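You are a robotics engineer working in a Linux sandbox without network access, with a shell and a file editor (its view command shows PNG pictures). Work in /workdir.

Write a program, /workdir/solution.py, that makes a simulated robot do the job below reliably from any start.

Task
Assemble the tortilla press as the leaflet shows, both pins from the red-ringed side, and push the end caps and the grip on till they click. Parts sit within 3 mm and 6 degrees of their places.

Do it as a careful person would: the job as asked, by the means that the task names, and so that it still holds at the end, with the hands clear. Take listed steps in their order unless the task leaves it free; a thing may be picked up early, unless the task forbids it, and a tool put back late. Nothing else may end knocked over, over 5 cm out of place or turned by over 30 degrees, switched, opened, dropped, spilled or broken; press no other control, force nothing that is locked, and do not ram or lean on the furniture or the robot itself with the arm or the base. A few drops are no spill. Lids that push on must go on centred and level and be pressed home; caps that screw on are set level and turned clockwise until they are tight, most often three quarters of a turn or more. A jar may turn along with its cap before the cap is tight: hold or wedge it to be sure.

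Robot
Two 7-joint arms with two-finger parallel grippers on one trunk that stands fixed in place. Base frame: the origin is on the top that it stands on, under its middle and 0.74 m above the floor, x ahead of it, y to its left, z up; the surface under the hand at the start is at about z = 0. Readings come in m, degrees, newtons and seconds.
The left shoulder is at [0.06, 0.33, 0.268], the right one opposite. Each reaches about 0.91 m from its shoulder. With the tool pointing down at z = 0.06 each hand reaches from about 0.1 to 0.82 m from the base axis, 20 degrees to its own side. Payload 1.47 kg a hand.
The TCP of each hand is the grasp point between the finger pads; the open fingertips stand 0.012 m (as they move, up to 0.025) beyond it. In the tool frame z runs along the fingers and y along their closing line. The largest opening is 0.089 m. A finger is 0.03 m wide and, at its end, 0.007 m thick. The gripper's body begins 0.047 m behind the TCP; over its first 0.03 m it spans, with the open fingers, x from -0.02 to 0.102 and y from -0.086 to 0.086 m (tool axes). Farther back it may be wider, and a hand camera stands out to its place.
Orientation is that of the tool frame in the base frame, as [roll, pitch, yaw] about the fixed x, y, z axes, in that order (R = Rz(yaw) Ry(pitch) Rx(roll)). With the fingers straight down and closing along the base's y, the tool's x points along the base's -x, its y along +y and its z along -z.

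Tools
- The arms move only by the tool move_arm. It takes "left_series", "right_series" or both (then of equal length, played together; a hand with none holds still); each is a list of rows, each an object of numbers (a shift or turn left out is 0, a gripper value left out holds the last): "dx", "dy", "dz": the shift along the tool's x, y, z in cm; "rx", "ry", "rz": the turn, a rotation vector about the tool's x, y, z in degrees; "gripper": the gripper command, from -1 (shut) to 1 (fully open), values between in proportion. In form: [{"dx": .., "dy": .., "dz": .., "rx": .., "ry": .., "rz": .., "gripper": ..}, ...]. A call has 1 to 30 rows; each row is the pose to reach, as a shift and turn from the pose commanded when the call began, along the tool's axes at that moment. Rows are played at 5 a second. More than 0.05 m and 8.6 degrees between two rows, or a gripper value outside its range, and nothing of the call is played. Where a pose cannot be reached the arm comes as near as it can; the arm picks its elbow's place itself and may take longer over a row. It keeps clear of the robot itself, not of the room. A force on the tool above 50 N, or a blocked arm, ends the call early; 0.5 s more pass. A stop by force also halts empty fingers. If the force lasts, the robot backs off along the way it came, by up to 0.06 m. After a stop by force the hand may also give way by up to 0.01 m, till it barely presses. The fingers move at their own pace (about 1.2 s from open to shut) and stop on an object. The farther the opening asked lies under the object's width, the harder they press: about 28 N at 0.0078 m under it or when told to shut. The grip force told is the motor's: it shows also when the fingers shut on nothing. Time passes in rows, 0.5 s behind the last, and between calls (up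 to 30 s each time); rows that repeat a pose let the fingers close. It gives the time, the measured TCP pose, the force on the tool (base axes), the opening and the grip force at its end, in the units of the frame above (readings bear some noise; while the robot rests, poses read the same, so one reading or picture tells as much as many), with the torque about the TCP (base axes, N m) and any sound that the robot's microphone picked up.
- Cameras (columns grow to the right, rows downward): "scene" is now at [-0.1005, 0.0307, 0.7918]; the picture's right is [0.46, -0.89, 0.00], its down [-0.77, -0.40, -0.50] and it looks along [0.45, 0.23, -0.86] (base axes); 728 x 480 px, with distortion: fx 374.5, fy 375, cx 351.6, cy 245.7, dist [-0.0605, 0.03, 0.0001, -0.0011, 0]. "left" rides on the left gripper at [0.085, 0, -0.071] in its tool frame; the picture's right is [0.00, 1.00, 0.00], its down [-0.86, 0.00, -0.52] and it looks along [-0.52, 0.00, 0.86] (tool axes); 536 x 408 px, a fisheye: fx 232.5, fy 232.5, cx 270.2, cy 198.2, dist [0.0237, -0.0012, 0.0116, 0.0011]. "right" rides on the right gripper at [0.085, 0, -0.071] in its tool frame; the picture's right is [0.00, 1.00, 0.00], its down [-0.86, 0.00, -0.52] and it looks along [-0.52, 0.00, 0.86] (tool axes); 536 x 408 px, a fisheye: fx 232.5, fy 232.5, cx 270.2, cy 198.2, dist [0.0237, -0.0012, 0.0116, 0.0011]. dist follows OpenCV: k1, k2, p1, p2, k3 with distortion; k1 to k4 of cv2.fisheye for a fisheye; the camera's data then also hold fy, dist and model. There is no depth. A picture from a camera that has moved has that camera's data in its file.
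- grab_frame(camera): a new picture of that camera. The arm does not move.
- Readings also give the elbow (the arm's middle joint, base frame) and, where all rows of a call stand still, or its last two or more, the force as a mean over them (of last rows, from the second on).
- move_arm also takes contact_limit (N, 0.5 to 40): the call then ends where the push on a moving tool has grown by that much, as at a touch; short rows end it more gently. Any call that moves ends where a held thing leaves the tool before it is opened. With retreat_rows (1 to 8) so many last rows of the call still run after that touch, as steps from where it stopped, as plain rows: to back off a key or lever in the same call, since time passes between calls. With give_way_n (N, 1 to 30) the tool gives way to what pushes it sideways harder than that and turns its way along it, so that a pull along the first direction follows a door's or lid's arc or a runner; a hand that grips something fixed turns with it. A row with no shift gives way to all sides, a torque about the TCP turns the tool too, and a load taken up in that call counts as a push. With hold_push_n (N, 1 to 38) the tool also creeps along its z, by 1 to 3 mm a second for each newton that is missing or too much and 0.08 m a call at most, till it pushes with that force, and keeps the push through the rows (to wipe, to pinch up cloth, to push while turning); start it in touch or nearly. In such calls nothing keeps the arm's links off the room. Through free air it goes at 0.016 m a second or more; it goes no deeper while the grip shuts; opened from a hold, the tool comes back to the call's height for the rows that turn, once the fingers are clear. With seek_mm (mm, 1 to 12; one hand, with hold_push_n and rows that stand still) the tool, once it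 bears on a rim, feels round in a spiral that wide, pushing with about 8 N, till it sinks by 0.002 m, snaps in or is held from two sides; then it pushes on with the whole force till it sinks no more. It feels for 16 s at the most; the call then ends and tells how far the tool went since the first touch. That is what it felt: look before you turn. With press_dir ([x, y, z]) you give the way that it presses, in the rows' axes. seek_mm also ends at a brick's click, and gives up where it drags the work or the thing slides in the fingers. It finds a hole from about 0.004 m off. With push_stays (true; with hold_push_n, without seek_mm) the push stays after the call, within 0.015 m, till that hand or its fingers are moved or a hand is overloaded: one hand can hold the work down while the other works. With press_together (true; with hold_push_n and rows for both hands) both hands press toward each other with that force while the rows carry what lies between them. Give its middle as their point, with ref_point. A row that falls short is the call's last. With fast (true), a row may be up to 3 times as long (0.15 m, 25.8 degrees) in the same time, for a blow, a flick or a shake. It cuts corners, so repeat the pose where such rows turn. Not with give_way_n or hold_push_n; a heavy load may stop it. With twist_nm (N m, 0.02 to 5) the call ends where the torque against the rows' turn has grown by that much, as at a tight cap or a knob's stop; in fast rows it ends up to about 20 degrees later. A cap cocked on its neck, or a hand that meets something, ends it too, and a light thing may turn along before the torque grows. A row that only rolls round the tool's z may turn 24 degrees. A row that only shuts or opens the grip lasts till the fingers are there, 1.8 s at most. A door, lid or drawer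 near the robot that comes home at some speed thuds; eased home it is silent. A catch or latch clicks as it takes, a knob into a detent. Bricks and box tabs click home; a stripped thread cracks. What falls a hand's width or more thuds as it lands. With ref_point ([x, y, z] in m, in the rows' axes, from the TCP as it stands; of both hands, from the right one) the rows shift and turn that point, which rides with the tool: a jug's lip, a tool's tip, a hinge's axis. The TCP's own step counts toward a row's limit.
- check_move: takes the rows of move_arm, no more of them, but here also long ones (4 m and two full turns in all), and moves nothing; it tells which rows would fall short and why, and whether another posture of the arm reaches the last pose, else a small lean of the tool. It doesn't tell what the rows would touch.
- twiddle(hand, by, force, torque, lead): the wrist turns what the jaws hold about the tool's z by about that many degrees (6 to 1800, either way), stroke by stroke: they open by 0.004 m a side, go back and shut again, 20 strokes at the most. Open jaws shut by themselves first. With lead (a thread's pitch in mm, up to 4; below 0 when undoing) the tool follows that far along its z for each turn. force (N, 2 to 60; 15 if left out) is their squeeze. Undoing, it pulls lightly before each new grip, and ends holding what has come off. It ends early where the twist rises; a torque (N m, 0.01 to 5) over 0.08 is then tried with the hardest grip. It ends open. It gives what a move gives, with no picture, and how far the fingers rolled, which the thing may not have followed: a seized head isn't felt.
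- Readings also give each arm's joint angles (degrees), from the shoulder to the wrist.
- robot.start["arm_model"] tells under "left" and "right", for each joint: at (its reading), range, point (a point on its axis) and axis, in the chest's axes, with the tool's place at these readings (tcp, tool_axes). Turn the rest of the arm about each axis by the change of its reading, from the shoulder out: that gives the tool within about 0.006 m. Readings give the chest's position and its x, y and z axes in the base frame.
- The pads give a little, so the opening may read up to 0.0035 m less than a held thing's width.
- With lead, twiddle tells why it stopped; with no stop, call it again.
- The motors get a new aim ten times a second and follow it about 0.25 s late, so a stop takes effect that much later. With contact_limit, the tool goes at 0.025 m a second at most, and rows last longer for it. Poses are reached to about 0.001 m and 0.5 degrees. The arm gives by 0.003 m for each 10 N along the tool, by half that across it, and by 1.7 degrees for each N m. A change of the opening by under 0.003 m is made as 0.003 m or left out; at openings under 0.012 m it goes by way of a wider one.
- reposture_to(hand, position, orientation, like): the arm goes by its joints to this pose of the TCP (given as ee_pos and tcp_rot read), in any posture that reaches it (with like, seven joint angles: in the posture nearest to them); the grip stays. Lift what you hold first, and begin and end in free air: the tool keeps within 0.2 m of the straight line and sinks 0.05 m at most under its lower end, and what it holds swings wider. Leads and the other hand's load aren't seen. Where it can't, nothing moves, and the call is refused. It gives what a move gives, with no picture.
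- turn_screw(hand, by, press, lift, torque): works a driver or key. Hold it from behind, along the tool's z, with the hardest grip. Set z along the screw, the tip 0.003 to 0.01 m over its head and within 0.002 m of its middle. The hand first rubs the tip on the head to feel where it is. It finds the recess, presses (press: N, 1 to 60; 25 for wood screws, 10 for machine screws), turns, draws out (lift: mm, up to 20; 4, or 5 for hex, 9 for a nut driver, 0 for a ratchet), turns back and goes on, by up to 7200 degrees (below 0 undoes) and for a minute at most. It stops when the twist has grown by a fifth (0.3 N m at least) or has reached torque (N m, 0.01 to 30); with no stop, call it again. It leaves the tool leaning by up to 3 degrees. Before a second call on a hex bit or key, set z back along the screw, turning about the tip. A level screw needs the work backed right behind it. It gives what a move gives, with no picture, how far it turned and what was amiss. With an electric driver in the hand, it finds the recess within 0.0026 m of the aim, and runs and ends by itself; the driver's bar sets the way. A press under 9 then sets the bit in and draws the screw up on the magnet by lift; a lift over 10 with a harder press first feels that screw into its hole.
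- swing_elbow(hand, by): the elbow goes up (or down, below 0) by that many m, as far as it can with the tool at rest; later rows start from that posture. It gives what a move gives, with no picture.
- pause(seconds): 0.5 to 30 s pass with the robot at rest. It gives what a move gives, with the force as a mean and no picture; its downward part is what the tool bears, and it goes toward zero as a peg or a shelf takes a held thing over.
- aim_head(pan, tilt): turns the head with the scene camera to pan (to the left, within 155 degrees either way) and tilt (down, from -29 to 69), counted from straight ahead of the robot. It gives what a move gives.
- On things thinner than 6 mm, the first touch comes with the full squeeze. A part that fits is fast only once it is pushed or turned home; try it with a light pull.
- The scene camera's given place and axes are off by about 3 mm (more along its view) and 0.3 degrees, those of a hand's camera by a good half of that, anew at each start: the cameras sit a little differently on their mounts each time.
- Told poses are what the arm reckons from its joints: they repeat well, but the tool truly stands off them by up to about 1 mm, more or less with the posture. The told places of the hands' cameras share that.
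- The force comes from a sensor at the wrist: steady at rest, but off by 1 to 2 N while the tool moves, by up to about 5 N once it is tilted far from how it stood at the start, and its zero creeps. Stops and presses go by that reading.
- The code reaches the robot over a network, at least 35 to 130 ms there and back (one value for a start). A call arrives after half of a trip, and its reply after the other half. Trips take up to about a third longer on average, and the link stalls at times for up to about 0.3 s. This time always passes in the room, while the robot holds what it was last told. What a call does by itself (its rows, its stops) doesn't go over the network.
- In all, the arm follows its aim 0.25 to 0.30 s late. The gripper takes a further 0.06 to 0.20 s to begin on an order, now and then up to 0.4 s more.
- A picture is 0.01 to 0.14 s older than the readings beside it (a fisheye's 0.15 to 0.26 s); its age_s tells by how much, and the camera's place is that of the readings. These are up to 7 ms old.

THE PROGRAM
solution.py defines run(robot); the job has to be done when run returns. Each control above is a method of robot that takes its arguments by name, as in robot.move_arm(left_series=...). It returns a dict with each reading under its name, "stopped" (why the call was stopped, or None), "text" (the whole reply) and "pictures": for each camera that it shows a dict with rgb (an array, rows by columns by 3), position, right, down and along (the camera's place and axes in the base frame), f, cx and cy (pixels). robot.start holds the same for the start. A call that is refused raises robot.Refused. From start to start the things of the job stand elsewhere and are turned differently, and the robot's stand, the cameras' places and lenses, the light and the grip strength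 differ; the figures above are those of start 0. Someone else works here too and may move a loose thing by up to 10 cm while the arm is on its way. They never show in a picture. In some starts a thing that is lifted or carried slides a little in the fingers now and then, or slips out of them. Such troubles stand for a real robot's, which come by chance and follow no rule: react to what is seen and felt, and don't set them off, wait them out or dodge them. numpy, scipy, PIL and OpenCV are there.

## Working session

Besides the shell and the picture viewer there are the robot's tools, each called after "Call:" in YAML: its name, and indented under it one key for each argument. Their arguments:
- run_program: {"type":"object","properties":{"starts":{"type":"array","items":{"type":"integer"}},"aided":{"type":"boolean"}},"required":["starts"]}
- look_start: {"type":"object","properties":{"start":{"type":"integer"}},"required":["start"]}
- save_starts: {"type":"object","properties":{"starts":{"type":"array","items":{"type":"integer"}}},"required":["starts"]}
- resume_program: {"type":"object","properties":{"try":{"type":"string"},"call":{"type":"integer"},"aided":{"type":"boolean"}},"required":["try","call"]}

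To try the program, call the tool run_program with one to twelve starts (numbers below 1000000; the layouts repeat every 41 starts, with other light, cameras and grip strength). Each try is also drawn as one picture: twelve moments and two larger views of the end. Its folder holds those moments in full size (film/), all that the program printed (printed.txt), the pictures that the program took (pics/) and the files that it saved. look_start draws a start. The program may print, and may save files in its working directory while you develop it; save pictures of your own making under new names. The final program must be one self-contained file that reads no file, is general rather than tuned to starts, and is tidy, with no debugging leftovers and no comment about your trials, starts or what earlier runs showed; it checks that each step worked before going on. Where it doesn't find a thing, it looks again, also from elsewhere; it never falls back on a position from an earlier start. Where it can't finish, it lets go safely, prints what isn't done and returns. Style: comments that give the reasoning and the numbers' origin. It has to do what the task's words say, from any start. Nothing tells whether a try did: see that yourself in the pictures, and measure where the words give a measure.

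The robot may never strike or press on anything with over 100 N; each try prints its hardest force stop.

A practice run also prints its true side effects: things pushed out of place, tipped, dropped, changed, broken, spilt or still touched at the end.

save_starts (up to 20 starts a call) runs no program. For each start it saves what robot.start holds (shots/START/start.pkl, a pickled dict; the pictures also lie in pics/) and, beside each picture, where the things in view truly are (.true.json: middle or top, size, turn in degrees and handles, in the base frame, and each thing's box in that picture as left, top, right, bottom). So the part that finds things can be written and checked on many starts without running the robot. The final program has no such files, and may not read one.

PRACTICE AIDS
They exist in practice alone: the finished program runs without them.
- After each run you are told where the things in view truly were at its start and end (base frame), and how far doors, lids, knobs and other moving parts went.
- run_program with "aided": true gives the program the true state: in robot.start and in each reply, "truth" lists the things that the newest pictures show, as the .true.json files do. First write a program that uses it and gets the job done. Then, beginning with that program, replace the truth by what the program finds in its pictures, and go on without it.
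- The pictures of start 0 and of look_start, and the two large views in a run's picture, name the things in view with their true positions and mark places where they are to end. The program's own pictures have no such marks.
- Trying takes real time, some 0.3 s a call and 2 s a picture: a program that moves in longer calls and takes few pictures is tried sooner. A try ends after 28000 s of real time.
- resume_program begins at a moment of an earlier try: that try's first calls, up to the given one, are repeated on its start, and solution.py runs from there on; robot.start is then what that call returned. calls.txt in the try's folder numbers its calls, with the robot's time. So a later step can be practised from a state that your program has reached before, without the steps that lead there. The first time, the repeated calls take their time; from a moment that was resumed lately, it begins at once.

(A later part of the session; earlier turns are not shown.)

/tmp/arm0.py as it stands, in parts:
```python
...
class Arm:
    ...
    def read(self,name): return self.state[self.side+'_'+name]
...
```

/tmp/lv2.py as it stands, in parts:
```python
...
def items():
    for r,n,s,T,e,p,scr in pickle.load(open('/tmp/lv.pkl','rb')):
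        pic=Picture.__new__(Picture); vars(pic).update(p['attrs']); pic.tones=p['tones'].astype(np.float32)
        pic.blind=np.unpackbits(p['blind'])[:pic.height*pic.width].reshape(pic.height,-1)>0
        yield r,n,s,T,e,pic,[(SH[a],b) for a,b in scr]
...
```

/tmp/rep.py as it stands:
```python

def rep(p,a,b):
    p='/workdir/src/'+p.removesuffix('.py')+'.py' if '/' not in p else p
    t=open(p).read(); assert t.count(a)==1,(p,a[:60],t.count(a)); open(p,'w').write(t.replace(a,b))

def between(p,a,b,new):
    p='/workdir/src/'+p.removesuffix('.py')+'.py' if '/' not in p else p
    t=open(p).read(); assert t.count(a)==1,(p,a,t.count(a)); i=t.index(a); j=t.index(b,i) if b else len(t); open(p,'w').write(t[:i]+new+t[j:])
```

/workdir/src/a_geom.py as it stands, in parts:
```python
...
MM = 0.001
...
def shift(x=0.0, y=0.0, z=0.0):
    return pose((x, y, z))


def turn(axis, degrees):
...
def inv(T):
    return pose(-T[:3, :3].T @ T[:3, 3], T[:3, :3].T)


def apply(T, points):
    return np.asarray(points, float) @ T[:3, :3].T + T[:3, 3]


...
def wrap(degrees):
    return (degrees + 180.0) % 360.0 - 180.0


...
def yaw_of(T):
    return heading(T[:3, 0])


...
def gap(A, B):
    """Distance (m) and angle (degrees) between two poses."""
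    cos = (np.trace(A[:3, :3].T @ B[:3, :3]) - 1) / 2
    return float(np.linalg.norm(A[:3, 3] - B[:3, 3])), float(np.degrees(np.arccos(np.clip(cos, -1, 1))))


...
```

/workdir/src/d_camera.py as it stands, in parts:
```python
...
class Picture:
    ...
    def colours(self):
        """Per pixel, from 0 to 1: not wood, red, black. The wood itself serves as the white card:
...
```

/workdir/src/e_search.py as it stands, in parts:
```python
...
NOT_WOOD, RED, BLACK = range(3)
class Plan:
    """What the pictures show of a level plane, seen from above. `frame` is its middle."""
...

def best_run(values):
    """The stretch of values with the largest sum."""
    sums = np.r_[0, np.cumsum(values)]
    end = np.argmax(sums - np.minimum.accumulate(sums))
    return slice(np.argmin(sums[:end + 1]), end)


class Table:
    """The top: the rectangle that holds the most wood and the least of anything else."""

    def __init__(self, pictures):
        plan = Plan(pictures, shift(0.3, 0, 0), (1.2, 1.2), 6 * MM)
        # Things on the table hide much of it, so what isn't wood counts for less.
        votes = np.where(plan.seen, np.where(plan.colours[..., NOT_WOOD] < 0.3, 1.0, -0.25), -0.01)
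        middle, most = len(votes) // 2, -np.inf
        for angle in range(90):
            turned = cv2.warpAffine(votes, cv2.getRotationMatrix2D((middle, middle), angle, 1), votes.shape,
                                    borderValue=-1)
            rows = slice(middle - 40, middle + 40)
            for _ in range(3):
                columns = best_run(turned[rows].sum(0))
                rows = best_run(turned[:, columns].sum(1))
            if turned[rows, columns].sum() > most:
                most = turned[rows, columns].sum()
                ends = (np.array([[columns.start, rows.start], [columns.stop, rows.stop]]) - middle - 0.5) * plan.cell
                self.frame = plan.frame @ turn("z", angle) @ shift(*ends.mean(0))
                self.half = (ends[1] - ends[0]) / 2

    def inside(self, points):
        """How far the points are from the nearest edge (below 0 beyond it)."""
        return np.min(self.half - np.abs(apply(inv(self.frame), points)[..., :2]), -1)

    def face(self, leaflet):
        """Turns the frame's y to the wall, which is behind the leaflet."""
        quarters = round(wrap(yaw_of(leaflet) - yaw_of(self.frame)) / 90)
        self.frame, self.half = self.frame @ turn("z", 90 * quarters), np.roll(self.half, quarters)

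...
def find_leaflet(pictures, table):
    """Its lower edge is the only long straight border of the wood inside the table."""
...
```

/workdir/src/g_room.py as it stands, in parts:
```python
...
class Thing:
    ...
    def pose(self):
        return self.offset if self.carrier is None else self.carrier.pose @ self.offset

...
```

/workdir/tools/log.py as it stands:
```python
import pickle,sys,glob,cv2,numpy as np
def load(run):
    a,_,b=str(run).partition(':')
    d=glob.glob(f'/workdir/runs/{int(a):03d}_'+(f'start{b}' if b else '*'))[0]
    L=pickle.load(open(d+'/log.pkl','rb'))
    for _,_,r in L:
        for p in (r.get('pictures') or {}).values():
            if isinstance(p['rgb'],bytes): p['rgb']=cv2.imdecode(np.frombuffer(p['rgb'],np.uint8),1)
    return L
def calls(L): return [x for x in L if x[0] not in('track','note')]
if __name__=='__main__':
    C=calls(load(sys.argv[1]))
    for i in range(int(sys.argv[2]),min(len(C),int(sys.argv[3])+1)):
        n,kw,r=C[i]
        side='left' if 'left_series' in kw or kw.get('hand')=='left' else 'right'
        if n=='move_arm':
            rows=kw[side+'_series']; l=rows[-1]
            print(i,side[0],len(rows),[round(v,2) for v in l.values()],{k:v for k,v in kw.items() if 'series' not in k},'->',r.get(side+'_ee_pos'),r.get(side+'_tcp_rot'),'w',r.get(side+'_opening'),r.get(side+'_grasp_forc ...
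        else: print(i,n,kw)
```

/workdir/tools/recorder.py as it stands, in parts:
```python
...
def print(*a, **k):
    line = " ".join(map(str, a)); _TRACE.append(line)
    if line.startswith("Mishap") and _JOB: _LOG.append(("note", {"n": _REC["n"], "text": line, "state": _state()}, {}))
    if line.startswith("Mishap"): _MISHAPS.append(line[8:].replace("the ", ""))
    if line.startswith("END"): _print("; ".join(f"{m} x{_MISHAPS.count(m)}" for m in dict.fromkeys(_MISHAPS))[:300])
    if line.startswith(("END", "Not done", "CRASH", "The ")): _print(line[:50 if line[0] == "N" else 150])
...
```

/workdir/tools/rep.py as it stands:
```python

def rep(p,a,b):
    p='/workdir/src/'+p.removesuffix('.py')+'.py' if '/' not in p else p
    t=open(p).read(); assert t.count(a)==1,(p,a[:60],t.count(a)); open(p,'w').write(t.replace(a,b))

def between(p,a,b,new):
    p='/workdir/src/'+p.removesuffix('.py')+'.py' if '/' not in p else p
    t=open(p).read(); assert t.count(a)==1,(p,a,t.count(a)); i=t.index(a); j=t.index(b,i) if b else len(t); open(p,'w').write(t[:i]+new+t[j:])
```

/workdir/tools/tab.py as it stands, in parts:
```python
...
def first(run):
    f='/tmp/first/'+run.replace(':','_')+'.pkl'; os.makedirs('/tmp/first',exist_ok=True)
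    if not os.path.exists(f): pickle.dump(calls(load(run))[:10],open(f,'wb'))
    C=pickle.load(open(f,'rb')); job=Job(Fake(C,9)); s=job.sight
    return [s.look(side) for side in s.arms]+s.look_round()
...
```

View /tmp/show.png

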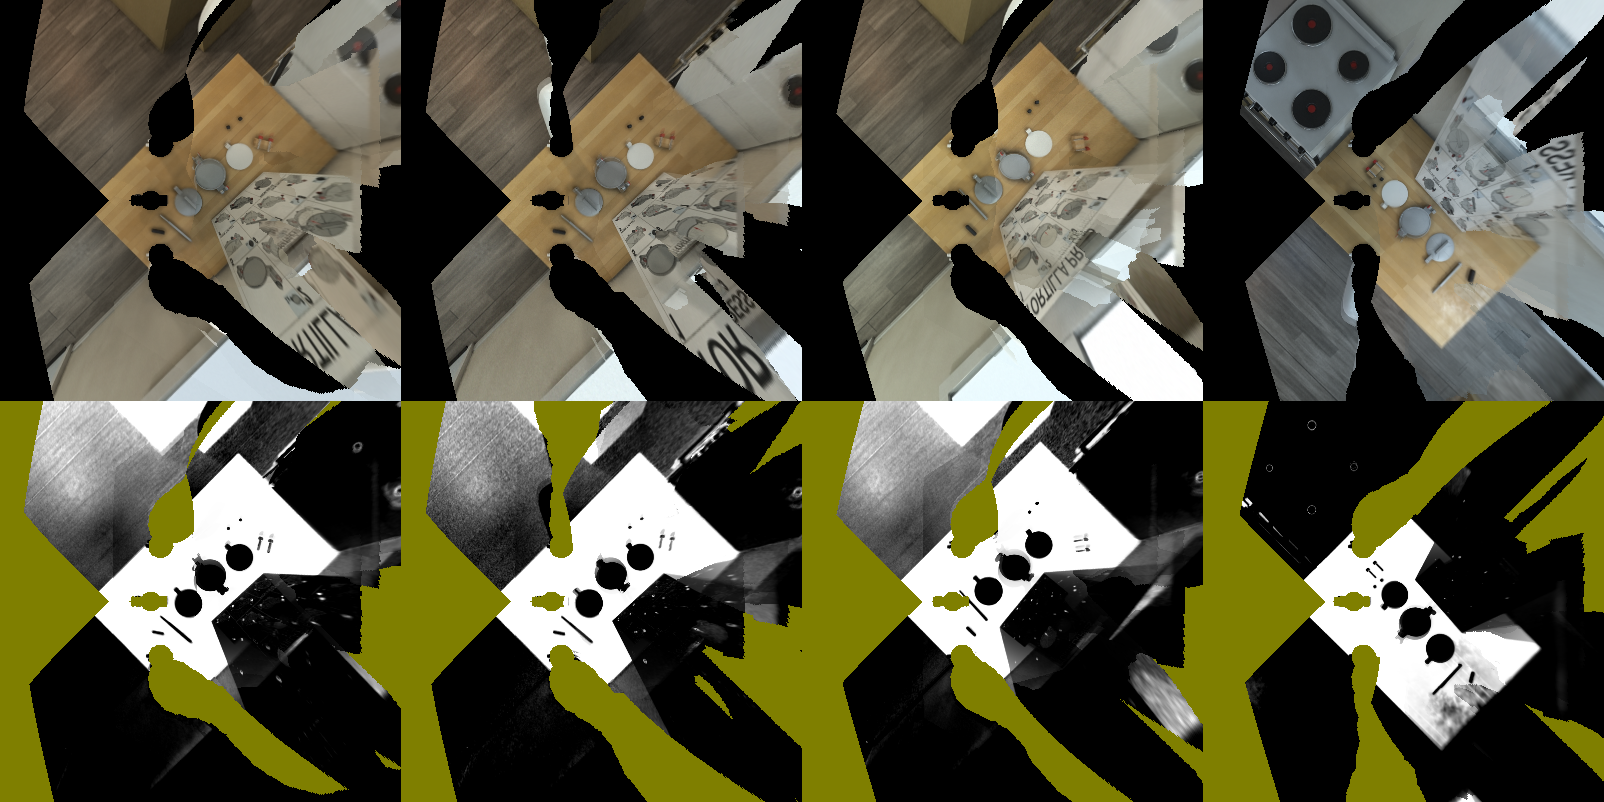

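```bash
cd /workdir && export OMP_NUM_THREADS=1 OPENBLAS_NUM_THREADS=1 && cat > /tmp/edit.py <<'EOF'
exec(open('/workdir/tools/rep.py').read())
s=open('src/e_search.py').read()
a=s.index('def best_run(values):'); b=s.index('    def inside(self, points):')
new='''class Table:
    """The top, 1.3 m by 0.85 m. The floor may be of wood too, so what counts most is the step
    from the wood just inside the edges to what lies just outside."""

    def __init__(self, pictures):
        def summed(image, grown):
            size = 2 * (np.round(self.half / plan.cell).astype(int) + grown)
            return cv2.boxFilter(image, -1, tuple(size.tolist()), normalize=False, borderType=cv2.BORDER_CONSTANT)

        self.half, plan = np.array([0.65, 0.425]), Plan(pictures, shift(0.3, 0, 0), (1.2, 1.2), 6 * MM)
        wood = (0.5 - plan.colours[..., NOT_WOOD]) * plan.seen
        middle, most = len(wood) // 2, -np.inf
        for angle in range(180):
            turned = cv2.warpAffine(wood, cv2.getRotationMatrix2D((middle, middle), angle, 1), wood.shape)
            score = 2.05 * summed(turned, 0) - summed(turned, -4) - summed(turned, 4)
            if score.max() > most:
                most, (row, column) = score.max(), np.unravel_index(score.argmax(), score.shape)
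                offset = (np.array([column, row]) - middle - 0.5) * plan.cell
                self.frame = plan.frame @ turn("z", angle) @ shift(*offset)

'''
open('src/e_search.py','w').write(s[:a]+new+s[b:])
EOF
cp src/e_search.py /tmp/e_search_old.py; python3 /tmp/edit.py; cat > tools/tab4.py <<'EOF'
"""Margin of the table match: best score against best of a far pose."""
import sys; exec(open('/workdir/tools/tab.py').read().split("if __name__")[0])
import time
old=pickle.load(open('/tmp/tab_old.pkl','rb')); W=[0,0.02,0.05,0.1]
def summed(image,grown):
    size=2*(np.round(np.array([.65,.425])/.006).astype(int)+grown)
    return cv2.boxFilter(image,-1,tuple(size.tolist()),normalize=False,borderType=cv2.BORDER_CONSTANT)
res=[]
for run,(F,half,L) in old.items():
    if run=='034:192': F=old['033:151'][0]
    pics=first(run); t0=time.time(); t=Table(pics); dt=time.time()-t0
    dy=wrap(2*(yaw_of(t.frame)-yaw_of(F)))/2; d=apply(inv(F),t.frame[:3,3])[:2]
    plan=Plan(pics,shift(0.3,0,0),(1.2,1.2),6*MM); wood=(0.5-plan.colours[...,0])*plan.seen; m=len(wood)//2
    near=np.full(len(W),-1e9); far=near.copy(); g=(np.arange(len(wood))-m-.5)*.006
    for angle in range(180):
        turned=cv2.warpAffine(wood,cv2.getRotationMatrix2D((m,m),angle,1),wood.shape)
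        s0=summed(turned,0); band=2*s0-summed(turned,-4)-summed(turned,4)
        c=apply(inv(plan.frame@turn('z',angle)),F[:3,3])
        isn=(np.hypot(g[None]-c[0],g[:,None]-c[1])<0.05)&(abs(wrap(2*(angle-yaw_of(F))))<10)
        for k,w in enumerate(W):
            s=band+w*s0
            if isn.any(): near[k]=max(near[k],s[isn].max())
            far[k]=max(far[k],s[~isn].max())
    res.append(far/near)
    print(run,'dyaw %.0f'%dy,(d*1000).round(),'far/near',(far/near).round(2),'t %.2f'%dt,flush=True)
print(np.max(res,0),np.mean(res,0))
EOF
timeout 570 python3 tools/tab4.py > /tmp/tab4.txt; tail -1 /tmp/tab4.txt; awk '{print}' /tmp/tab4.txt | python3 -c "
import sys,re
R=[]
for l in sys.stdin:
    m=re.match(r'(\S+) dyaw (\S+) \[(.*?)\] far/near \[(.*?)\] t (\S+)',l)
    if m: R.append((m[1],float(m[2]),[float(x) for x in m[3].split()],[float(x) for x in m[4].split()],float(m[5])))
print(len(R))
for r in sorted(R,key=lambda r:-r[3][2])[:10]: print(r)
print()
for r in sorted(R,key=lambda r:-max(map(abs,r[2]))-10*abs(r[1]))[:10]: print(r)
"
```

```text
[0.68817362 0.69231821 0.72125155 0.7797007 ] [0.59119942 0.60818179 0.6386179  0.68060251]
118
('025:58', 0.0, [-6.0, -3.0], [0.64, 0.67, 0.72, 0.78], 0.54)
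('033:124', 0.0, [-3.0, 0.0], [0.66, 0.68, 0.7, 0.73], 0.8)
('033:148', 0.0, [-3.0, 0.0], [0.64, 0.66, 0.7, 0.73], 0.59)
('034:148', 0.0, [-3.0, 0.0], [0.64, 0.66, 0.7, 0.73], 0.66)
('034:165', 0.0, [0.0, 6.0], [0.69, 0.69, 0.7, 0.7], 0.67)
('028:74', 0.0, [3.0, 0.0], [0.64, 0.66, 0.69, 0.72], 0.46)
('029:74', 0.0, [3.0, 0.0], [0.64, 0.66, 0.69, 0.72], 0.65)
('025:52', 0.0, [-3.0, 3.0], [0.63, 0.65, 0.68, 0.71], 0.7)
('027:52', 0.0, [-3.0, 3.0], [0.63, 0.65, 0.68, 0.71], 0.66)
('027:70', 0.0, [-0.0, 0.0], [0.63, 0.65, 0.68, 0.71], 0.5)

('034:235', -1.0, [4.0, 9.0], [0.59, 0.61, 0.66, 0.72], 0.66)
('033:150', -1.0, [-4.0, 8.0], [0.67, 0.65, 0.63, 0.66], 0.54)
('024:46', 0.0, [3.0, -6.0], [0.6, 0.58, 0.62, 0.66], 0.73)
('024:47', 0.0, [6.0, -0.0], [0.61, 0.58, 0.61, 0.66], 0.68)
('025:58', 0.0, [-6.0, -3.0], [0.64, 0.67, 0.72, 0.78], 0.54)
('025:61', 0.0, [0.0, 6.0], [0.6, 0.59, 0.62, 0.66], 0.53)
('026:8', 0.0, [-3.0, 6.0], [0.56, 0.59, 0.63, 0.68], 0.55)
('027:68', 0.0, [0.0, 6.0], [0.56, 0.57, 0.6, 0.65], 0.74)
('027:72', 0.0, [0.0, -6.0], [0.53, 0.56, 0.62, 0.69], 0.49)
('028:68', 0.0, [0.0, 6.0], [0.56, 0.57, 0.6, 0.65], 0.52)
```

```bash
cd /workdir && export OMP_NUM_THREADS=1 OPENBLAS_NUM_THREADS=1 && cat > /tmp/edit.py <<'EOF'
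exec(open('/workdir/tools/rep.py').read())
rep('src/e_search.py','score = 2.05 * summed(turned, 0)','score = 2 * summed(turned, 0)')
rep('src/e_search.py','''    """The top, 1.3 m by 0.85 m. The floor may be of wood too, so what counts most is the step
    from the wood just inside the edges to what lies just outside."""''','''    """The top, 1.3 m by 0.85 m. The floor may be brownish too, so it is found by the step in colour
    from the 24 mm just inside its edges to the 24 mm just outside."""''')
EOF
python3 /tmp/edit.py; cat > tools/tab5.py <<'EOF'
"""Table and leaflet under extra colour casts."""
import sys; exec(open('/workdir/tools/tab.py').read().split("if __name__")[0])
old=pickle.load(open('/tmp/tab_old.pkl','rb')); rng=np.random.default_rng(0); bad=0; n=0
for run,(F,half,L) in old.items():
    if int(run.split(':')[1])%41 not in (1,17,21,25,27,28,30) and rng.random()>0.3: continue
    if run=='034:192': F,half,L=old['033:151']
    for blue in (0.87,1.12):
        pics=first(run)
        for p in pics: p.rgb=np.clip(p.rgb*np.array([1,1,blue]),0,255).astype(np.uint8)
        t=Table(pics); l=find_leaflet(pics,t).pose; t.face(l); n+=1
        dy=wrap(yaw_of(t.frame)-yaw_of(F)); d=apply(inv(F),t.frame[:3,3])[:2]; dl=gap(l,L)
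        if abs(dy)>1.5 or abs(d).max()>0.013 or dl[0]>0.015: bad+=1; print(run,blue,'dyaw %.0f'%dy,(d*1000).round(),np.round(dl,3),flush=True)
print(bad,'of',n)
EOF
timeout 570 python3 tools/tab5.py
```

```text
0 of 122
```

```bash
cd /workdir && cat src/h_arm.py && grep -n "Mishap" runs/034_start185/trace.txt runs/034_start189/trace.txt | head
```

```text
# ----------------------------------------------------------------------------
# Moving the arms
# ----------------------------------------------------------------------------

class Link:
    """The robot's calls and its latest readings."""

    def __init__(self, robot):
        self.robot, self.readings, self.heard = robot, dict(robot.start), ""

    def call(self, name, **arguments):
        try:
            reply = getattr(self.robot, name)(**arguments)
        except self.robot.Refused as refusal:
            raise Mishap(f"{name} was refused: {refusal}") from None
        self.readings.update(reply)
        self.heard += reply.get("heard") or ""
        return reply


class Arm:
    """One arm. Rows count from the commanded pose, which is carried along in `pose`: readings are
    noisier than the arm's moves, so they only take over where a move didn't end as asked."""

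    BLOCKED = 1e4       # the cost of a way on which something would be touched

    def __init__(self, link, room, side):
        self.link, self.room, self.side = link, room, side
        # The other arm; what this one holds; where its last slide began; where it last met something unforeseen.
        self.other = self.load = self.way_out = self.met = None
        self.gripping = False
        self.pose = self.measured

    def reading(self, name):
        return self.link.readings[f"{self.side}_{name}"]

    @property
    def measured(self):
        return pose(self.reading("ee_pos"), Rotation.from_euler("xyz", self.reading("tcp_rot"), True).as_matrix())

    @property
    def opening(self):
        return self.reading("opening")

    @property
    def push(self):
        return float(np.linalg.norm(self.reading("wrist_force")))

    @property
    def posture(self):
        return Posture(self.side, self.pose, self.opening, self.reading("elbow"))

    @property
    def elbow_room(self):
        return self.room.elbow_room(self.posture)[0]

    @property
    def wound(self):
        """Whether the arm should be unwound, which only an empty one can be."""
        return abs(self.reading("joint angles")[2]) > 100 and not self.gripping

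    def rows(self, poses, opening=None):
        rows = []
        for D in inv(self.pose) @ np.array(poses):
            values = np.r_[100 * D[:3, 3], np.degrees(rotvec(D))].tolist()
            rows.append(dict(zip(("dx", "dy", "dz", "rx", "ry", "rz"), values)))
            if opening is not None:
                rows[-1]["gripper"] = float(np.clip(2 * opening / OPEN - 1, -1, 1))
        return {f"{self.side}_series": rows}

    def follow(self, poses, opening=None, **options):
        """Plays the poses and tells whether the tool got to the last one."""
        for k in range(0, len(poses), 30):
            batch = poses[k:k + 30]
            reply = self.link.call("move_arm", **self.rows(batch, opening), **options)
            # Under load the arm gives by up to 0.6 mm and 0.1 degrees for each newton.
            distance, angle = gap(self.measured, batch[-1])
            arrived = not reply["stopped"] and distance < 0.006 + 0.6 * MM * self.push and angle < 3 + 0.1 * self.push
            way, self.pose = [self.pose, *batch], batch[-1] if arrived else self.measured
            if self.load and self.opening < self.load.kind.width - 5 * MM:
                self.lose(way)
            if not arrived:
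                if not reply["stopped"]:
                    self.room.missed[self.side].append(poses[-1])
                return False
        return True

    def lose(self, way):
        """The hand stops only when the empty jaws have shut, some 6 mm a row. The load fell that much earlier."""
        part, self.load, self.gripping = self.load, None, False
        row = np.argmin([gap(T, self.pose)[0] for T in way]) - round(part.kind.width / 0.006)
        T = way[max(row, 0)] @ part.offset
        part.put(part.kind.lying(*apply(T, part.kind.middle)[:2], yaw_of(T)))
        part.inspected = False
        raise Mishap(f"the {part.name} slipped out of the fingers")

    def line(self, goal, step=0.02, **options):
        """Straight to the goal. Its repeat lets the arm, which lags, come to rest before a picture."""
        return self.follow(steps(self.pose, goal, step) + [goal], **options)

    def descend(self, goal, force):
        """Level to above the goal, then down to it, unless something is in the way."""
        above = moved(goal, max(self.pose[2, 3] - goal[2, 3] - 0.005, 0) * UP)
        poses = steps(self.pose, above, 0.005) + steps(above, goal, 0.005) + [goal]
        if self.follow(poses, contact_limit=force) or gap(self.pose, goal)[0] < 0.0025:
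            return True
        self.met = self.pose[:3, 3]
        return False

    def lift(self, height):
        return self.line(moved(self.pose, height * UP))

    def draw_back(self):
        """Back to where a slide began. Tells whether the load came along freely."""
        start, self.way_out = self.way_out, None
        return start is None or self.line(start, 0.004, contact_limit=10)

    def ease(self):
        """Gives way to what the hand pushes against, so that the arm doesn't spring when it lets go."""
        for _ in range(3):
            if self.push > 3:
                self.line(moved(self.pose, 0.5 * MM * np.array(self.reading("wrist_force"))), 0.004)

    def grip(self):
        self.follow([self.pose], 0)
        self.follow([self.pose])
        self.gripping = True
        return self.opening

    def release(self, opening):
        if self.load:
            self.load.put(self.load.pose)
        self.load, self.gripping, self.way_out = None, False, None
        self.follow([self.pose], opening)

    def polar(self, T, roll):
        """Radius, bearing and height from the arm's foot, and twist, lean and tilt. Moving evenly in these
        goes round the foot and winds the last joint the way that it can."""
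        tilt, lean, yaw = Rotation.from_matrix((T @ turn("x", 180))[:3, :3]).as_euler("xyz", True)
        out = T[:2, 3] - SHOULDER[self.side][:2]
        return np.array([np.hypot(*out), heading(out), T[2, 3], roll + wrap(yaw - heading(out) - roll), lean, tilt])

    def unpolar(self, radius, bearing, z, twist, lean=0, tilt=0):
        return flat(*SHOULDER[self.side][:2], bearing, z) @ upright((radius, 0, 0), twist, lean) @ turn("x", tilt)

    def detours(self, a, b):
        """Stations (as in `polar`) from a to b, by way of several heights and radii."""
        for rise, radius in itertools.product((None, 0, 0.04, 0.09, 0.15, 0.22), (None, 0.32, 0.45)):
            ups = [a.copy(), b.copy()]
            for up in ups:
                up[2] = up[2] if rise is None else max(a[2], b[2]) + rise
                if radius:
                    up[0], up[4] = radius, up[4] if self.load else 0
            yield np.array([a, *ups, b])

    def way(self, stations):
        """The tool's poses through the stations, at every half row."""
        way = [self.pose]
        for p, q in zip(stations, stations[1:]):
            d = q - p
            length = np.linalg.norm((d[0], np.radians(d[1]) * max(p[0], q[0]), d[2]))
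            count = 2 * int(np.ceil(max(length / 0.035, np.linalg.norm((d[1] + d[3], d[4], d[5])) / 7.5)))
            way += [self.unpolar(*(p + d * (k + 1) / count)) for k in range(count)]
        return way

    def route(self, goal, openings, avoid):
        """A short way to the goal that keeps its distance. If none of the plain detours is good,
        the best of them is bent about at random, and each bend that helps is kept."""
        a = self.polar(self.pose, self.reading("joint angles")[6] * (1 if self.side == "left" else -1))
        b = self.polar(goal, Posture(self.side, goal).roll[0])
        if abs(a[3] + wrap(b[3] - a[3])) < 188:
            b[3] = a[3] + wrap(b[3] - a[3])
        best, chosen, chance = np.inf, None, np.random.default_rng(len(self.room.missed[self.side]))

        def bends():
            for tried in range(500):
                if best < 50 + tried / 3:
                    return
                stations = np.vstack([a, np.linspace(*chosen[1:3], 5), b]) if len(chosen) == 4 else chosen.copy()
                hump = np.exp(-((np.arange(5) - chance.uniform(0, 4)) / chance.uniform(0.5, 2)) ** 2)
                stations[1:-1] += hump[:, None] * chance.normal(0, (0.04, 8, 0.04, 20, 0 if self.load else 8, 0))
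                yield stations

        for stations in itertools.chain(self.detours(a, b), bends()):
            way = self.way(stations)
            if len(way) / 2 < best:
                cost = len(way) / 2 + self.risk(way, openings, avoid)
                if cost < best:
                    best, chosen = cost, stations
        if best >= self.BLOCKED:
            self.room.missed[self.side].append(goal)
            raise Mishap(f"the {self.side} arm has no free way")
        return self.way(chosen)[2::2] + [goal]

    def risk(self, way, openings, avoid):
        """A way should keep 25 mm off everything and 10 mm inside the reach, except near its ends.
        What it lacks of that is counted in rows."""
        postures = [Posture(self.side, way, opening) for opening in openings]
        free = np.min([self.room.clearance(posture, (), self.load, self.other.load) for posture in postures], 0)
        if avoid:
            free = np.minimum(free, apart(postures[-1].balls(), self.other.posture.balls())[:, 0] - 0.02)
        risk, blocked, grown = 0, False, 0.005 * np.arange(len(way))
        for margin, wanted in ((free, 0.025), (postures[0].slack(), 0.01)):
            eased = np.minimum(margin[0] + grown, margin[-1] + grown[::-1])
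            blocked |= (margin < np.minimum(eased - 0.012, 0.002)).any()
            lacking = np.maximum(np.minimum(eased, wanted) - margin, 0)
            risk += 2500 * lacking.max() + 50 * lacking.sum()
        return risk + blocked * self.BLOCKED

    def go(self, goal, opening=None, then=()):
        """Through free air to the goal. The other arm steps aside, also for the poses to come.
        If this one winds itself up on the way, it is unwound and sets out anew, twice at most."""
        for last in (False, False, True):
            with contextlib.suppress(Mishap):
                self.unwind()
            # The fingers move on the way: open, they reach wider, and half shut, they reach lower.
            least, most = sorted((self.opening, opening or self.opening))
            poses = self.route(goal, np.linspace(least, most, 1 + round((most - least) / 0.025)), self.other.gripping)
            swept = Posture(self.side, poses[::2] + [goal] + list(then), most).balls()
            if not self.other.gripping and apart(swept, self.other.posture.balls()).min() < 0.05:
                self.other.retire(swept, (0.26, 0.36), (0.16, 0.28))
            if self.travel(poses, opening, halt_if_wound=not (last or self.wound)):
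                return

    def travel(self, poses, opening=None, halt_if_wound=False):
        """Turning swings the elbow out by up to 35 mm a row, where the planning doesn't expect it. So a way is
        gone in legs of eight rows at most, and fewer near the wall, and the elbow is raised again after each."""
        while len(poses):
            had = self.elbow_room
            leg = np.array_split(poses, np.ceil(len(poses) / int(np.clip(1 + had / 0.035, 1, 8))))[0]
            arrived, poses = self.follow(leg, opening), poses[len(leg):]
            # In free air the sensor shows up to 5 N of error, and the plate's 5 N of weight.
            touched = self.link.readings["stopped"] or self.push > (13 if self.load else 8)
            natural = Posture(self.side, self.pose)
            astray = natural.elbow[0] - self.reading("elbow")
            if np.linalg.norm(astray) > (0.06 if self.elbow_room < 0.04 else 0.1) and abs(natural.roll[0]) < 160:
                self.link.call("swing_elbow", hand=self.side, by=float(abs(astray[2]) + 0.01))
            if touched:
                self.met = self.pose[:3, 3]
                raise Mishap(f"the {self.side} hand met something on its way")
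            if len(poses) and self.elbow_room < min(had, 0):
                self.room.missed[self.side].append(poses[-1])
                raise Mishap(f"the {self.side} elbow came too near the wall")
            if len(poses) and halt_if_wound and self.wound:
                return False
        if not arrived:
            raise Mishap(f"the {self.side} hand didn't get where it should")
        return True

    def retire(self, swept, radii, heights):
        """Goes to a free place nearby, at one of the radii and heights, away from what the other arm sweeps."""
        twist, outward = np.clip(self.posture.roll[0], -90, 90), np.sign(SHOULDER[self.side][1])
        # Farther inward than 60 degrees, the hand would be shut in behind the camera's pole.
        places = np.array([self.unpolar(radius, outward * bearing, z, twist)
                           for radius in radii for bearing in range(-60, 136, 15) for z in heights])
        free = apart(Posture(self.side, places, self.opening).balls(), swept).min(1)
        cost = (self.room.strain(self.side, places, self.opening) + 10 * ramp(free, 0.1)
                + np.linalg.norm(places[:, :3, 3] - self.pose[:3, 3], axis=1))
        for k in np.argsort(cost)[:min(12, np.isfinite(cost).sum())]:
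            with contextlib.suppress(Mishap):
                return self.travel(self.route(places[k], [self.opening], True))
        raise Mishap(f"the {self.side} arm can't make way")

    def unwind(self):
        """While the upper arm stands upright, joints 1 and 3 may turn against each other, and end up half
        a turn off, near their ends. There (389 mm out, 160 mm up) they can be turned back with the hand still."""
        if self.wound:
            self.retire(self.other.posture.balls(), [0.389], [0.16])
            self.link.call("swing_elbow", hand=self.side, by=0.2)
            first, _, third, *others = self.reading("joint angles")
            self.link.call("reposture_to", hand=self.side, position=self.reading("ee_pos"),
                           orientation=self.reading("tcp_rot"), like=[wrap(first + third), 0, 0, *others])
            self.pose = self.measured
runs/034_start185/trace.txt:197:Mishap: the left elbow came too near the wall
runs/034_start189/trace.txt:182:Mishap: the left hand didn't get where it should
```

```bash
cd /workdir && sed -n 185,205p runs/034_start185/trace.txt | cut -c1-200; echo ----; sed -n 172,192p runs/034_start189/trace.txt | cut -c1-200; cat tools/elb.py
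```

```text
   #275 track cap True 0.99/0.99/0.99 n=26 d=(0.3 0.1 0.0 | 0.0 0.0 -0.0)
   seated cap True (0.3 0.1 0.0 | 0.0 0.0 -0.0)
#275 t=461.0 click_cap pin cap
   #278 track base True 0.71/0.71/0.71 n=161 d=(-0.6 0.7 -0.2 | 0.0 0.0 -0.1)
   #278 track pin True 0.86/0.89/0.86 n=47 d=(0.0 0.1 -0.0 | 0.0 0.0 -0.0)
   #278 track cap True 0.92/0.92/0.92 n=30 d=(-0.1 0.1 -0.0 | 0.0 0.0 0.0)
   #279 t=468.7 r lim=4 F=[0.0, 0.0, 0.1] w=0.0884 
   #280 t=474.4 r lim=None F=[-3.1, 0.3, 3.8] w=0.0815 heard=snap
#284 t=479.0 pick grip left lean 12 at (42.3 192.0 11.0 | 0.0 0.0 74.2)
   #299 track grip True 1.00/1.00/1.00 n=87 d=(-0.0 0.8 0.0 | 0.0 0.0 0.3)
   #300 t=504.1 l lim=6 F=[0.3, -0.3, -0.4] w=0.0357 
#303 t=508.0 lay left
Mishap: the left elbow came too near the wall
#304 t=509.0 recover 
#305 t=510.3 recover 
#305 t=510.3 lay left
   #309 track grip held True 0.99/0.99/1.00 n=73 d=(-0.2 0.6 0.7 | -0.0 -0.0 0.4)
   #310 t=517.0 l lim=4 F=[0.5, -0.1, 0.1] w=0.0229 TOUCH
   lowered to 0.3
#312 t=519.8 pick grip left lean 12 at (41.5 192.1 11.0 | 0.0 0.0 74.5)
   #315 track grip True 0.99/0.99/0.99 n=87 d=(0.1 0.4 0.0 | 0.0 0.0 0.2)
----
   #273 track grip held True 0.99/0.99/0.99 n=70 d=(-0.0 -0.2 0.0 | -0.0 -0.0 -0.2)
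   #273 track base True 0.87/0.87/0.87 n=153 d=(0.3 -0.3 0.1 | 0.0 0.0 -0.0)
   #273 track lever True 0.47/0.48/0.51 n=75 d=(-0.8 -0.5 0.0 | 0.0 0.0 0.5)
   #274 t=430.3 r lim=5 F=[-0.1, 0.0, 0.5] w=0.0228 
   #275 track grip held True 1.00/1.00/1.00 n=70 d=(-0.0 -0.0 0.0 | 0.0 -0.0 -0.0)
   #275 track base True 0.88/0.88/0.88 n=158 d=(0.1 -0.0 0.1 | 0.0 0.0 0.0)
   #275 track lever True 0.46/0.46/0.47 n=60 d=(0.6 -0.3 0.0 | 0.0 0.0 -0.3)
   #276 t=432.1 r lim=5 F=[-0.3, -0.1, 0.4] w=0.0228 
   swing {'hand': 'left', 'by': 0.03964552405263665} [-21.6, -64.7, 5.0, 136.3, 8.6, 108.3, -89.2]
   swing {'hand': 'left', 'by': 0.07896544315262637} [28.1, -50.9, 10.9, 137.9, 10.3, 90.6, -43.6]
Mishap: the left hand didn't get where it should
#284 t=447.7 recover 
#285 t=449.1 present right
   #289 track grip held True 1.00/1.00/1.00 n=70 d=(0.0 -0.0 -0.0 | -0.0 0.0 -0.0)
   #289 track base True 0.87/0.87/0.87 n=149 d=(-0.2 0.2 0.1 | 0.0 0.0 -0.0)
   #289 track lever True 0.48/0.48/0.49 n=73 d=(-0.4 -0.2 0.0 | 0.0 0.0 0.2)
   #290 t=456.0 r lim=5 F=[-0.2, 0.0, 0.1] w=0.0228 
   #291 track grip held True 1.00/1.00/1.00 n=70 d=(-0.0 -0.0 -0.0 | -0.0 0.0 -0.0)
   #291 track base True 0.88/0.88/0.88 n=159 d=(0.3 -0.2 0.1 | 0.0 0.0 0.1)
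   #291 track lever True 0.48/0.47/0.49 n=58 d=(0.7 0.0 0.0 | 0.0 0.0 -0.3)
   #292 t=457.8 r lim=5 F=[-0.2, -0.3, 0.1] w=0.0228 
import sys,glob,pickle; sys.path.insert(0,'/workdir/tools')
from log import *
for f in sorted(glob.glob('/workdir/src/*.py')): exec(open(f).read())
RUN,side,a,b=sys.argv[1:5]
F,half,L=pickle.load(open('/tmp/walls.pkl','rb'))[RUN]; wall=lambda p: half[1]-apply(inv(F),p)[...,1]
for n,(name,kw,r) in list(enumerate(calls(load(RUN))))[int(a):int(b)+1]:
    if side+'_series' in kw or kw.get('hand')==side:
        T=pose(r[side+'_ee_pos'],Rotation.from_euler('xyz',r[side+'_tcp_rot'],True).as_matrix()); P=Posture(side,T)
        print(n,name[:5],len(kw.get(side+'_series',[])),np.round(T[:3,3],2),'span %.2f roll %.0f gap %.3f nat %.3f astray %.3f'%(P.span[0],P.roll[0],wall(np.array(r[side+'_elbow']))-.09,wall(P.elbow[0])-.09,np.linalg.norm(P.elbow[0]-r[side+'_elbow'])),np.round(r[side+'_joint angles']))
```

```bash
cd /workdir && export OMP_NUM_THREADS=1 OPENBLAS_NUM_THREADS=1 && python3 tools/elb.py 034:185 left 284 330; echo; python3 tools/elb.py 034:189 left 240 310; python3 tools/log.py 34:189 281 284 | cut -c1-400
```

```text
285 move_ 7 [-0.    0.59  0.36] span 0.39 roll -95 gap 0.350 nat 0.291 astray 0.069 [-90. -43. -13. 130.  -1.  91. -84.]
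286 move_ 8 [0.15 0.5  0.36] span 0.36 roll -114 gap 0.412 nat 0.397 astray 0.031 [ -66.  -51.   -4.  135.    7.  100. -109.]
287 move_ 8 [0.22 0.39 0.33] span 0.34 roll -134 gap 0.434 nat 0.432 astray 0.022 [ -42.  -54.    3.  141.   12.  104. -137.]
288 move_ 8 [0.22 0.28 0.28] span 0.31 roll -152 gap 0.396 nat 0.359 astray 0.053 [  -9.  -53.    8.  146.   12.  102. -161.]
289 move_ 8 [0.22 0.2  0.21] span 0.29 roll -176 gap 0.220 nat 0.242 astray 0.021 [  46.  -36.   -6.  150.   -1.   85. -172.]
290 move_ 5 [0.15 0.14 0.19] span 0.29 roll 177 gap 0.137 nat 0.184 astray 0.052 [  83.  -36.  -15.  151.   -8.   82. -175.]
291 move_ 2 [0.12 0.12 0.19] span 0.28 roll 173 gap 0.108 nat 0.166 astray 0.071 [ 100.  -36.  -21.  152.  -12.   81. -176.]
292 move_ 2 [0.09 0.11 0.18] span 0.28 roll 170 gap 0.087 nat 0.151 astray 0.092 [ 116.  -37.  -27.  152.  -16.   80. -176.]
293 move_ 1 [0.07 0.11 0.18] span 0.28 roll 169 gap 0.082 nat 0.145 astray 0.101 [ 125.  -38.  -30.  153.  -18.   80. -175.]
294 move_ 1 [0.05 0.11 0.17] span 0.27 roll 167 gap 0.080 nat 0.139 astray 0.111 [ 133.  -38.  -33.  153.  -21.   80. -175.]
295 move_ 1 [0.04 0.12 0.14] span 0.24 roll 171 gap 0.071 nat 0.134 astray 0.122 [ 136.  -40.  -36.  159.  -24.   74. -170.]
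296 move_ 1 [0.03 0.13 0.11] span 0.21 roll 173 gap 0.069 nat 0.131 astray 0.119 [ 134.  -40.  -37.  164.  -25.   67. -167.]
297 move_ 1 [0.03 0.14 0.08] span 0.19 roll 175 gap 0.075 nat 0.133 astray 0.110 [ 133.  -39.  -38.  170.  -27.   58. -164.]
298 move_ 1 [0.03 0.14 0.08] span 0.19 roll 175 gap 0.075 nat 0.132 astray 0.110 [ 133.  -39.  -38.  170.  -27.   58. -164.]
300 move_ 13 [0.03 0.14 0.03] span 0.17 roll 177 gap 0.141 nat 0.186 astray 0.080 [ 135.  -25.  -43.  173.  -29.   42. -165.]
301 move_ 1 [0.03 0.14 0.03] span 0.17 roll 177 gap 0.140 nat 0.186 astray 0.080 [ 135.  -25.  -43.  173.  -29.   42. -165.]
302 move_ 1 [0.03 0.14 0.03] span 0.17 roll 177 gap 0.140 nat 0.186 astray 0.080 [ 135.  -25.  -43.  173.  -29.   42. -165.]
303 move_ 4 [0.03 0.14 0.08] span 0.18 roll 177 gap 0.079 nat 0.136 astray 0.108 [ 133.  -38.  -38.  170.  -28.   57. -164.]
304 move_ 1 [0.03 0.14 0.1 ] span 0.19 roll 177 gap 0.059 nat 0.117 astray 0.115 [ 132.  -43.  -36.  169.  -26.   64. -163.]
305 move_ 3 [0.03 0.14 0.12] span 0.20 roll 176 gap 0.045 nat 0.105 astray 0.121 [ 132.  -46.  -33.  167.  -24.   69. -163.]
306 move_ 1 [0.03 0.14 0.1 ] span 0.19 roll 176 gap 0.059 nat 0.117 astray 0.114 [ 132.  -43.  -35.  169.  -26.   64. -164.]
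307 move_ 1 [0.03 0.14 0.08] span 0.18 roll 177 gap 0.073 nat 0.132 astray 0.111 [ 133.  -39.  -38.  170.  -28.   59. -163.]
308 move_ 1 [0.03 0.14 0.08] span 0.18 roll 176 gap 0.073 nat 0.132 astray 0.111 [ 133.  -39.  -38.  170.  -28.   59. -163.]
310 move_ 15 [0.03 0.14 0.03] span 0.17 roll 176 gap 0.138 nat 0.185 astray 0.081 [ 136.  -25.  -44.  173.  -29.   42. -165.]
311 move_ 1 [0.03 0.14 0.03] span 0.17 roll 176 gap 0.138 nat 0.185 astray 0.081 [ 136.  -25.  -44.  173.  -29.   42. -165.]
312 move_ 4 [0.03 0.14 0.08] span 0.18 roll 176 gap 0.078 nat 0.135 astray 0.106 [ 132.  -38.  -38.  171.  -28.   57. -164.]
313 move_ 1 [0.03 0.14 0.08] span 0.18 roll 175 gap 0.075 nat 0.133 astray 0.109 [ 132.  -39.  -38.  170.  -27.   58. -165.]
314 move_ 1 [0.03 0.14 0.08] span 0.18 roll 175 gap 0.075 nat 0.133 astray 0.108 [ 132.  -39.  -38.  170.  -27.   58. -165.]
316 move_ 12 [0.03 0.14 0.03] span 0.17 roll 177 gap 0.139 nat 0.184 astray 0.079 [ 135.  -25.  -42.  173.  -28.   42. -165.]
317 move_ 1 [0.03 0.14 0.03] span 0.17 roll 177 gap 0.140 nat 0.185 astray 0.079 [ 135.  -25.  -42.  173.  -28.   42. -165.]
318 move_ 1 [0.03 0.14 0.03] span 0.17 roll 177 gap 0.140 nat 0.185 astray 0.079 [ 135.  -25.  -42.  173.  -28.   42. -165.]
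319 move_ 4 [0.03 0.14 0.08] span 0.18 roll 177 gap 0.080 nat 0.136 astray 0.106 [ 133.  -38.  -38.  171.  -27.   57. -164.]
320 move_ 1 [0.04 0.13 0.08] span 0.19 roll 179 gap 0.081 nat 0.145 astray 0.108 [ 130.  -37.  -39.  170.  -27.   57. -161.]
321 move_ 1 [0.05 0.13 0.08] span 0.19 roll -178 gap 0.084 nat 0.153 astray 0.108 [ 127.  -36.  -40.  169.  -26.   56. -158.]
322 move_ 1 [0.06 0.13 0.08] span 0.19 roll -176 gap 0.085 nat 0.161 astray 0.110 [ 124.  -36.  -41.  168.  -26.   56. -155.]
323 move_ 1 [0.07 0.12 0.08] span 0.20 roll -173 gap 0.087 nat 0.168 astray 0.110 [ 121.  -35.  -42.  168.  -25.   55. -152.]
324 move_ 1 [0.08 0.12 0.08] span 0.20 roll -170 gap 0.085 nat 0.175 astray 0.115 [ 119.  -35.  -44.  167.  -26.   55. -148.]
325 move_ 1 [0.1  0.12 0.08] span 0.20 roll -168 gap 0.087 nat 0.182 astray 0.116 [ 116.  -35.  -45.  167.  -25.   54. -146.]
326 move_ 1 [0.11 0.12 0.08] span 0.20 roll -165 gap 0.087 nat 0.188 astray 0.118 [ 113.  -34.  -45.  166.  -25.   54. -143.]
327 move_ 1 [0.12 0.12 0.08] span 0.21 roll -162 gap 0.089 nat 0.194 astray 0.118 [ 110.  -34.  -46.  166.  -24.   54. -140.]
328 move_ 1 [0.14 0.12 0.08] span 0.21 roll -161 gap 0.091 nat 0.200 astray 0.120 [ 107.  -34.  -47.  166.  -24.   53. -137.]
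329 move_ 1 [0.15 0.12 0.08] span 0.21 roll -158 gap 0.092 nat 0.205 astray 0.121 [ 104.  -34.  -48.  165.  -24.   53. -134.]
330 swing 0 [0.15 0.12 0.08] span 0.21 roll -157 gap 0.155 nat 0.205 astray 0.053 [  84.  -27.  -24.  166.   -7.   49. -147.]

247 move_ 2 [-0.12  0.64  0.28] span 0.39 roll -80 gap 0.273 nat 0.244 astray 0.030 [-105.  -24.  -13.  130.   -5.   73.  -75.]
277 move_ 6 [-0.04  0.59  0.34] span 0.36 roll -103 gap 0.338 nat 0.315 astray 0.029 [-94. -43.  -6. 136. -13.  85. -99.]
278 move_ 7 [0.15 0.51 0.34] span 0.34 roll -100 gap 0.424 nat 0.443 astray 0.079 [ -71.  -58.    9.  141.    1.   93. -113.]
279 move_ 7 [0.2  0.33 0.37] span 0.36 roll -77 gap 0.479 nat 0.413 astray 0.226 [ -56.  -70.   15.  135.   19.  116. -115.]
280 swing 0 [0.2  0.33 0.37] span 0.36 roll -77 gap 0.452 nat 0.415 astray 0.070 [-22. -65.   5. 136.   9. 108. -89.]
281 move_ 7 [0.22 0.15 0.34] span 0.35 roll -32 gap 0.463 nat 0.220 astray 0.272 [-18. -66.  31. 135.  31. 105. -75.]
282 swing 0 [0.22 0.15 0.34] span 0.35 roll -32 gap 0.294 nat 0.220 astray 0.074 [ 28. -51.  11. 138.  10.  91. -44.]
283 move_ 6 [0.31 0.05 0.23] span 0.34 roll -16 gap 0.279 nat 0.225 astray 0.054 [ 20. -24.  25. 140.  14.  56. -26.]
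284 move_ 6 [ 0.44 -0.01  0.13] span 0.40 roll -1 gap 0.200 nat 0.223 astray 0.023 [ 14.  10.  28. 128.  -8.  33.   4.]
286 move_ 3 [0.36 0.04 0.15] span 0.34 roll 3 gap 0.246 nat 0.227 astray 0.019 [ 14.  -7.  30. 140.   5.  42.  -1.]
287 move_ 3 [0.31 0.08 0.16] span 0.31 roll 5 gap 0.272 nat 0.227 astray 0.045 [ 16. -18.  28. 146.  11.  51.  -4.]
293 move_ 4 [0.41 0.   0.14] span 0.45 roll 1 gap 0.191 nat 0.224 astray 0.032 [ 15.  14.  30. 115.  -8.  60.   7.]
294 move_ 4 [ 0.49 -0.05  0.13] span 0.56 roll -1 gap 0.167 nat 0.216 astray 0.049 [ 23.  37.  26.  83. -16.  75.   8.]
296 move_ 12 [ 0.49 -0.05  0.08] span 0.56 roll -1 gap 0.162 nat 0.215 astray 0.053 [ 23.  41.  25.  85. -17.  70.   9.]
297 move_ 1 [ 0.49 -0.05  0.08] span 0.56 roll -1 gap 0.162 nat 0.215 astray 0.053 [ 23.  41.  25.  85. -17.  70.   9.]
298 move_ 1 [ 0.49 -0.05  0.08] span 0.56 roll -1 gap 0.162 nat 0.215 astray 0.053 [ 23.  41.  25.  85. -17.  70.   9.]
306 move_ 1 [ 0.49 -0.05  0.08] span 0.56 roll -1 gap 0.163 nat 0.215 astray 0.053 [ 23.  41.  25.  85. -17.  70.   9.]
307 move_ 4 [ 0.49 -0.05  0.14] span 0.57 roll -1 gap 0.169 nat 0.216 astray 0.047 [ 23.  37.  26.  82. -15.  77.   8.]
309 move_ 3 [0.46 0.02 0.19] span 0.49 roll 1 gap 0.181 nat 0.212 astray 0.030 [ 13.  16.  27. 104.  -7.  70.   7.]
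310 move_ 4 [0.4  0.11 0.25] span 0.41 roll 6 gap 0.251 nat 0.228 astray 0.024 [  7. -12.  23. 124.   5.  70.   2.]
281 l 7 [17.11, 4.0, 4.49, -0.43, -0.83, 6.8, -0.21] {} -> [0.2171, 0.1518, 0.3407] [-179.9, -2.4, -79.1] w 0.0348 0.0 F [0.3, 0.1, -0.2] 442.5   
282 swing_elbow {'hand': 'left', 'by': 0.07896544315262637}
283 l 6 [11.85, -7.64, 11.87, 1.65, 4.47, -17.41, -0.21] {} -> [0.3147, 0.0452, 0.2267] [179.9, -6.8, -61.7] w 0.0348 0.1 F [0.1, 0.6, -1.6] 445.9   
284 l 6 [9.56, -8.05, 11.24, 3.09, 4.29, -17.83, -0.21] {} -> [0.4379, -0.0128, 0.1283] [-179.8, -11.3, -43.5] w 0.0348 0.0 F [0.1, 0.4, -0.4] 447.7   
```

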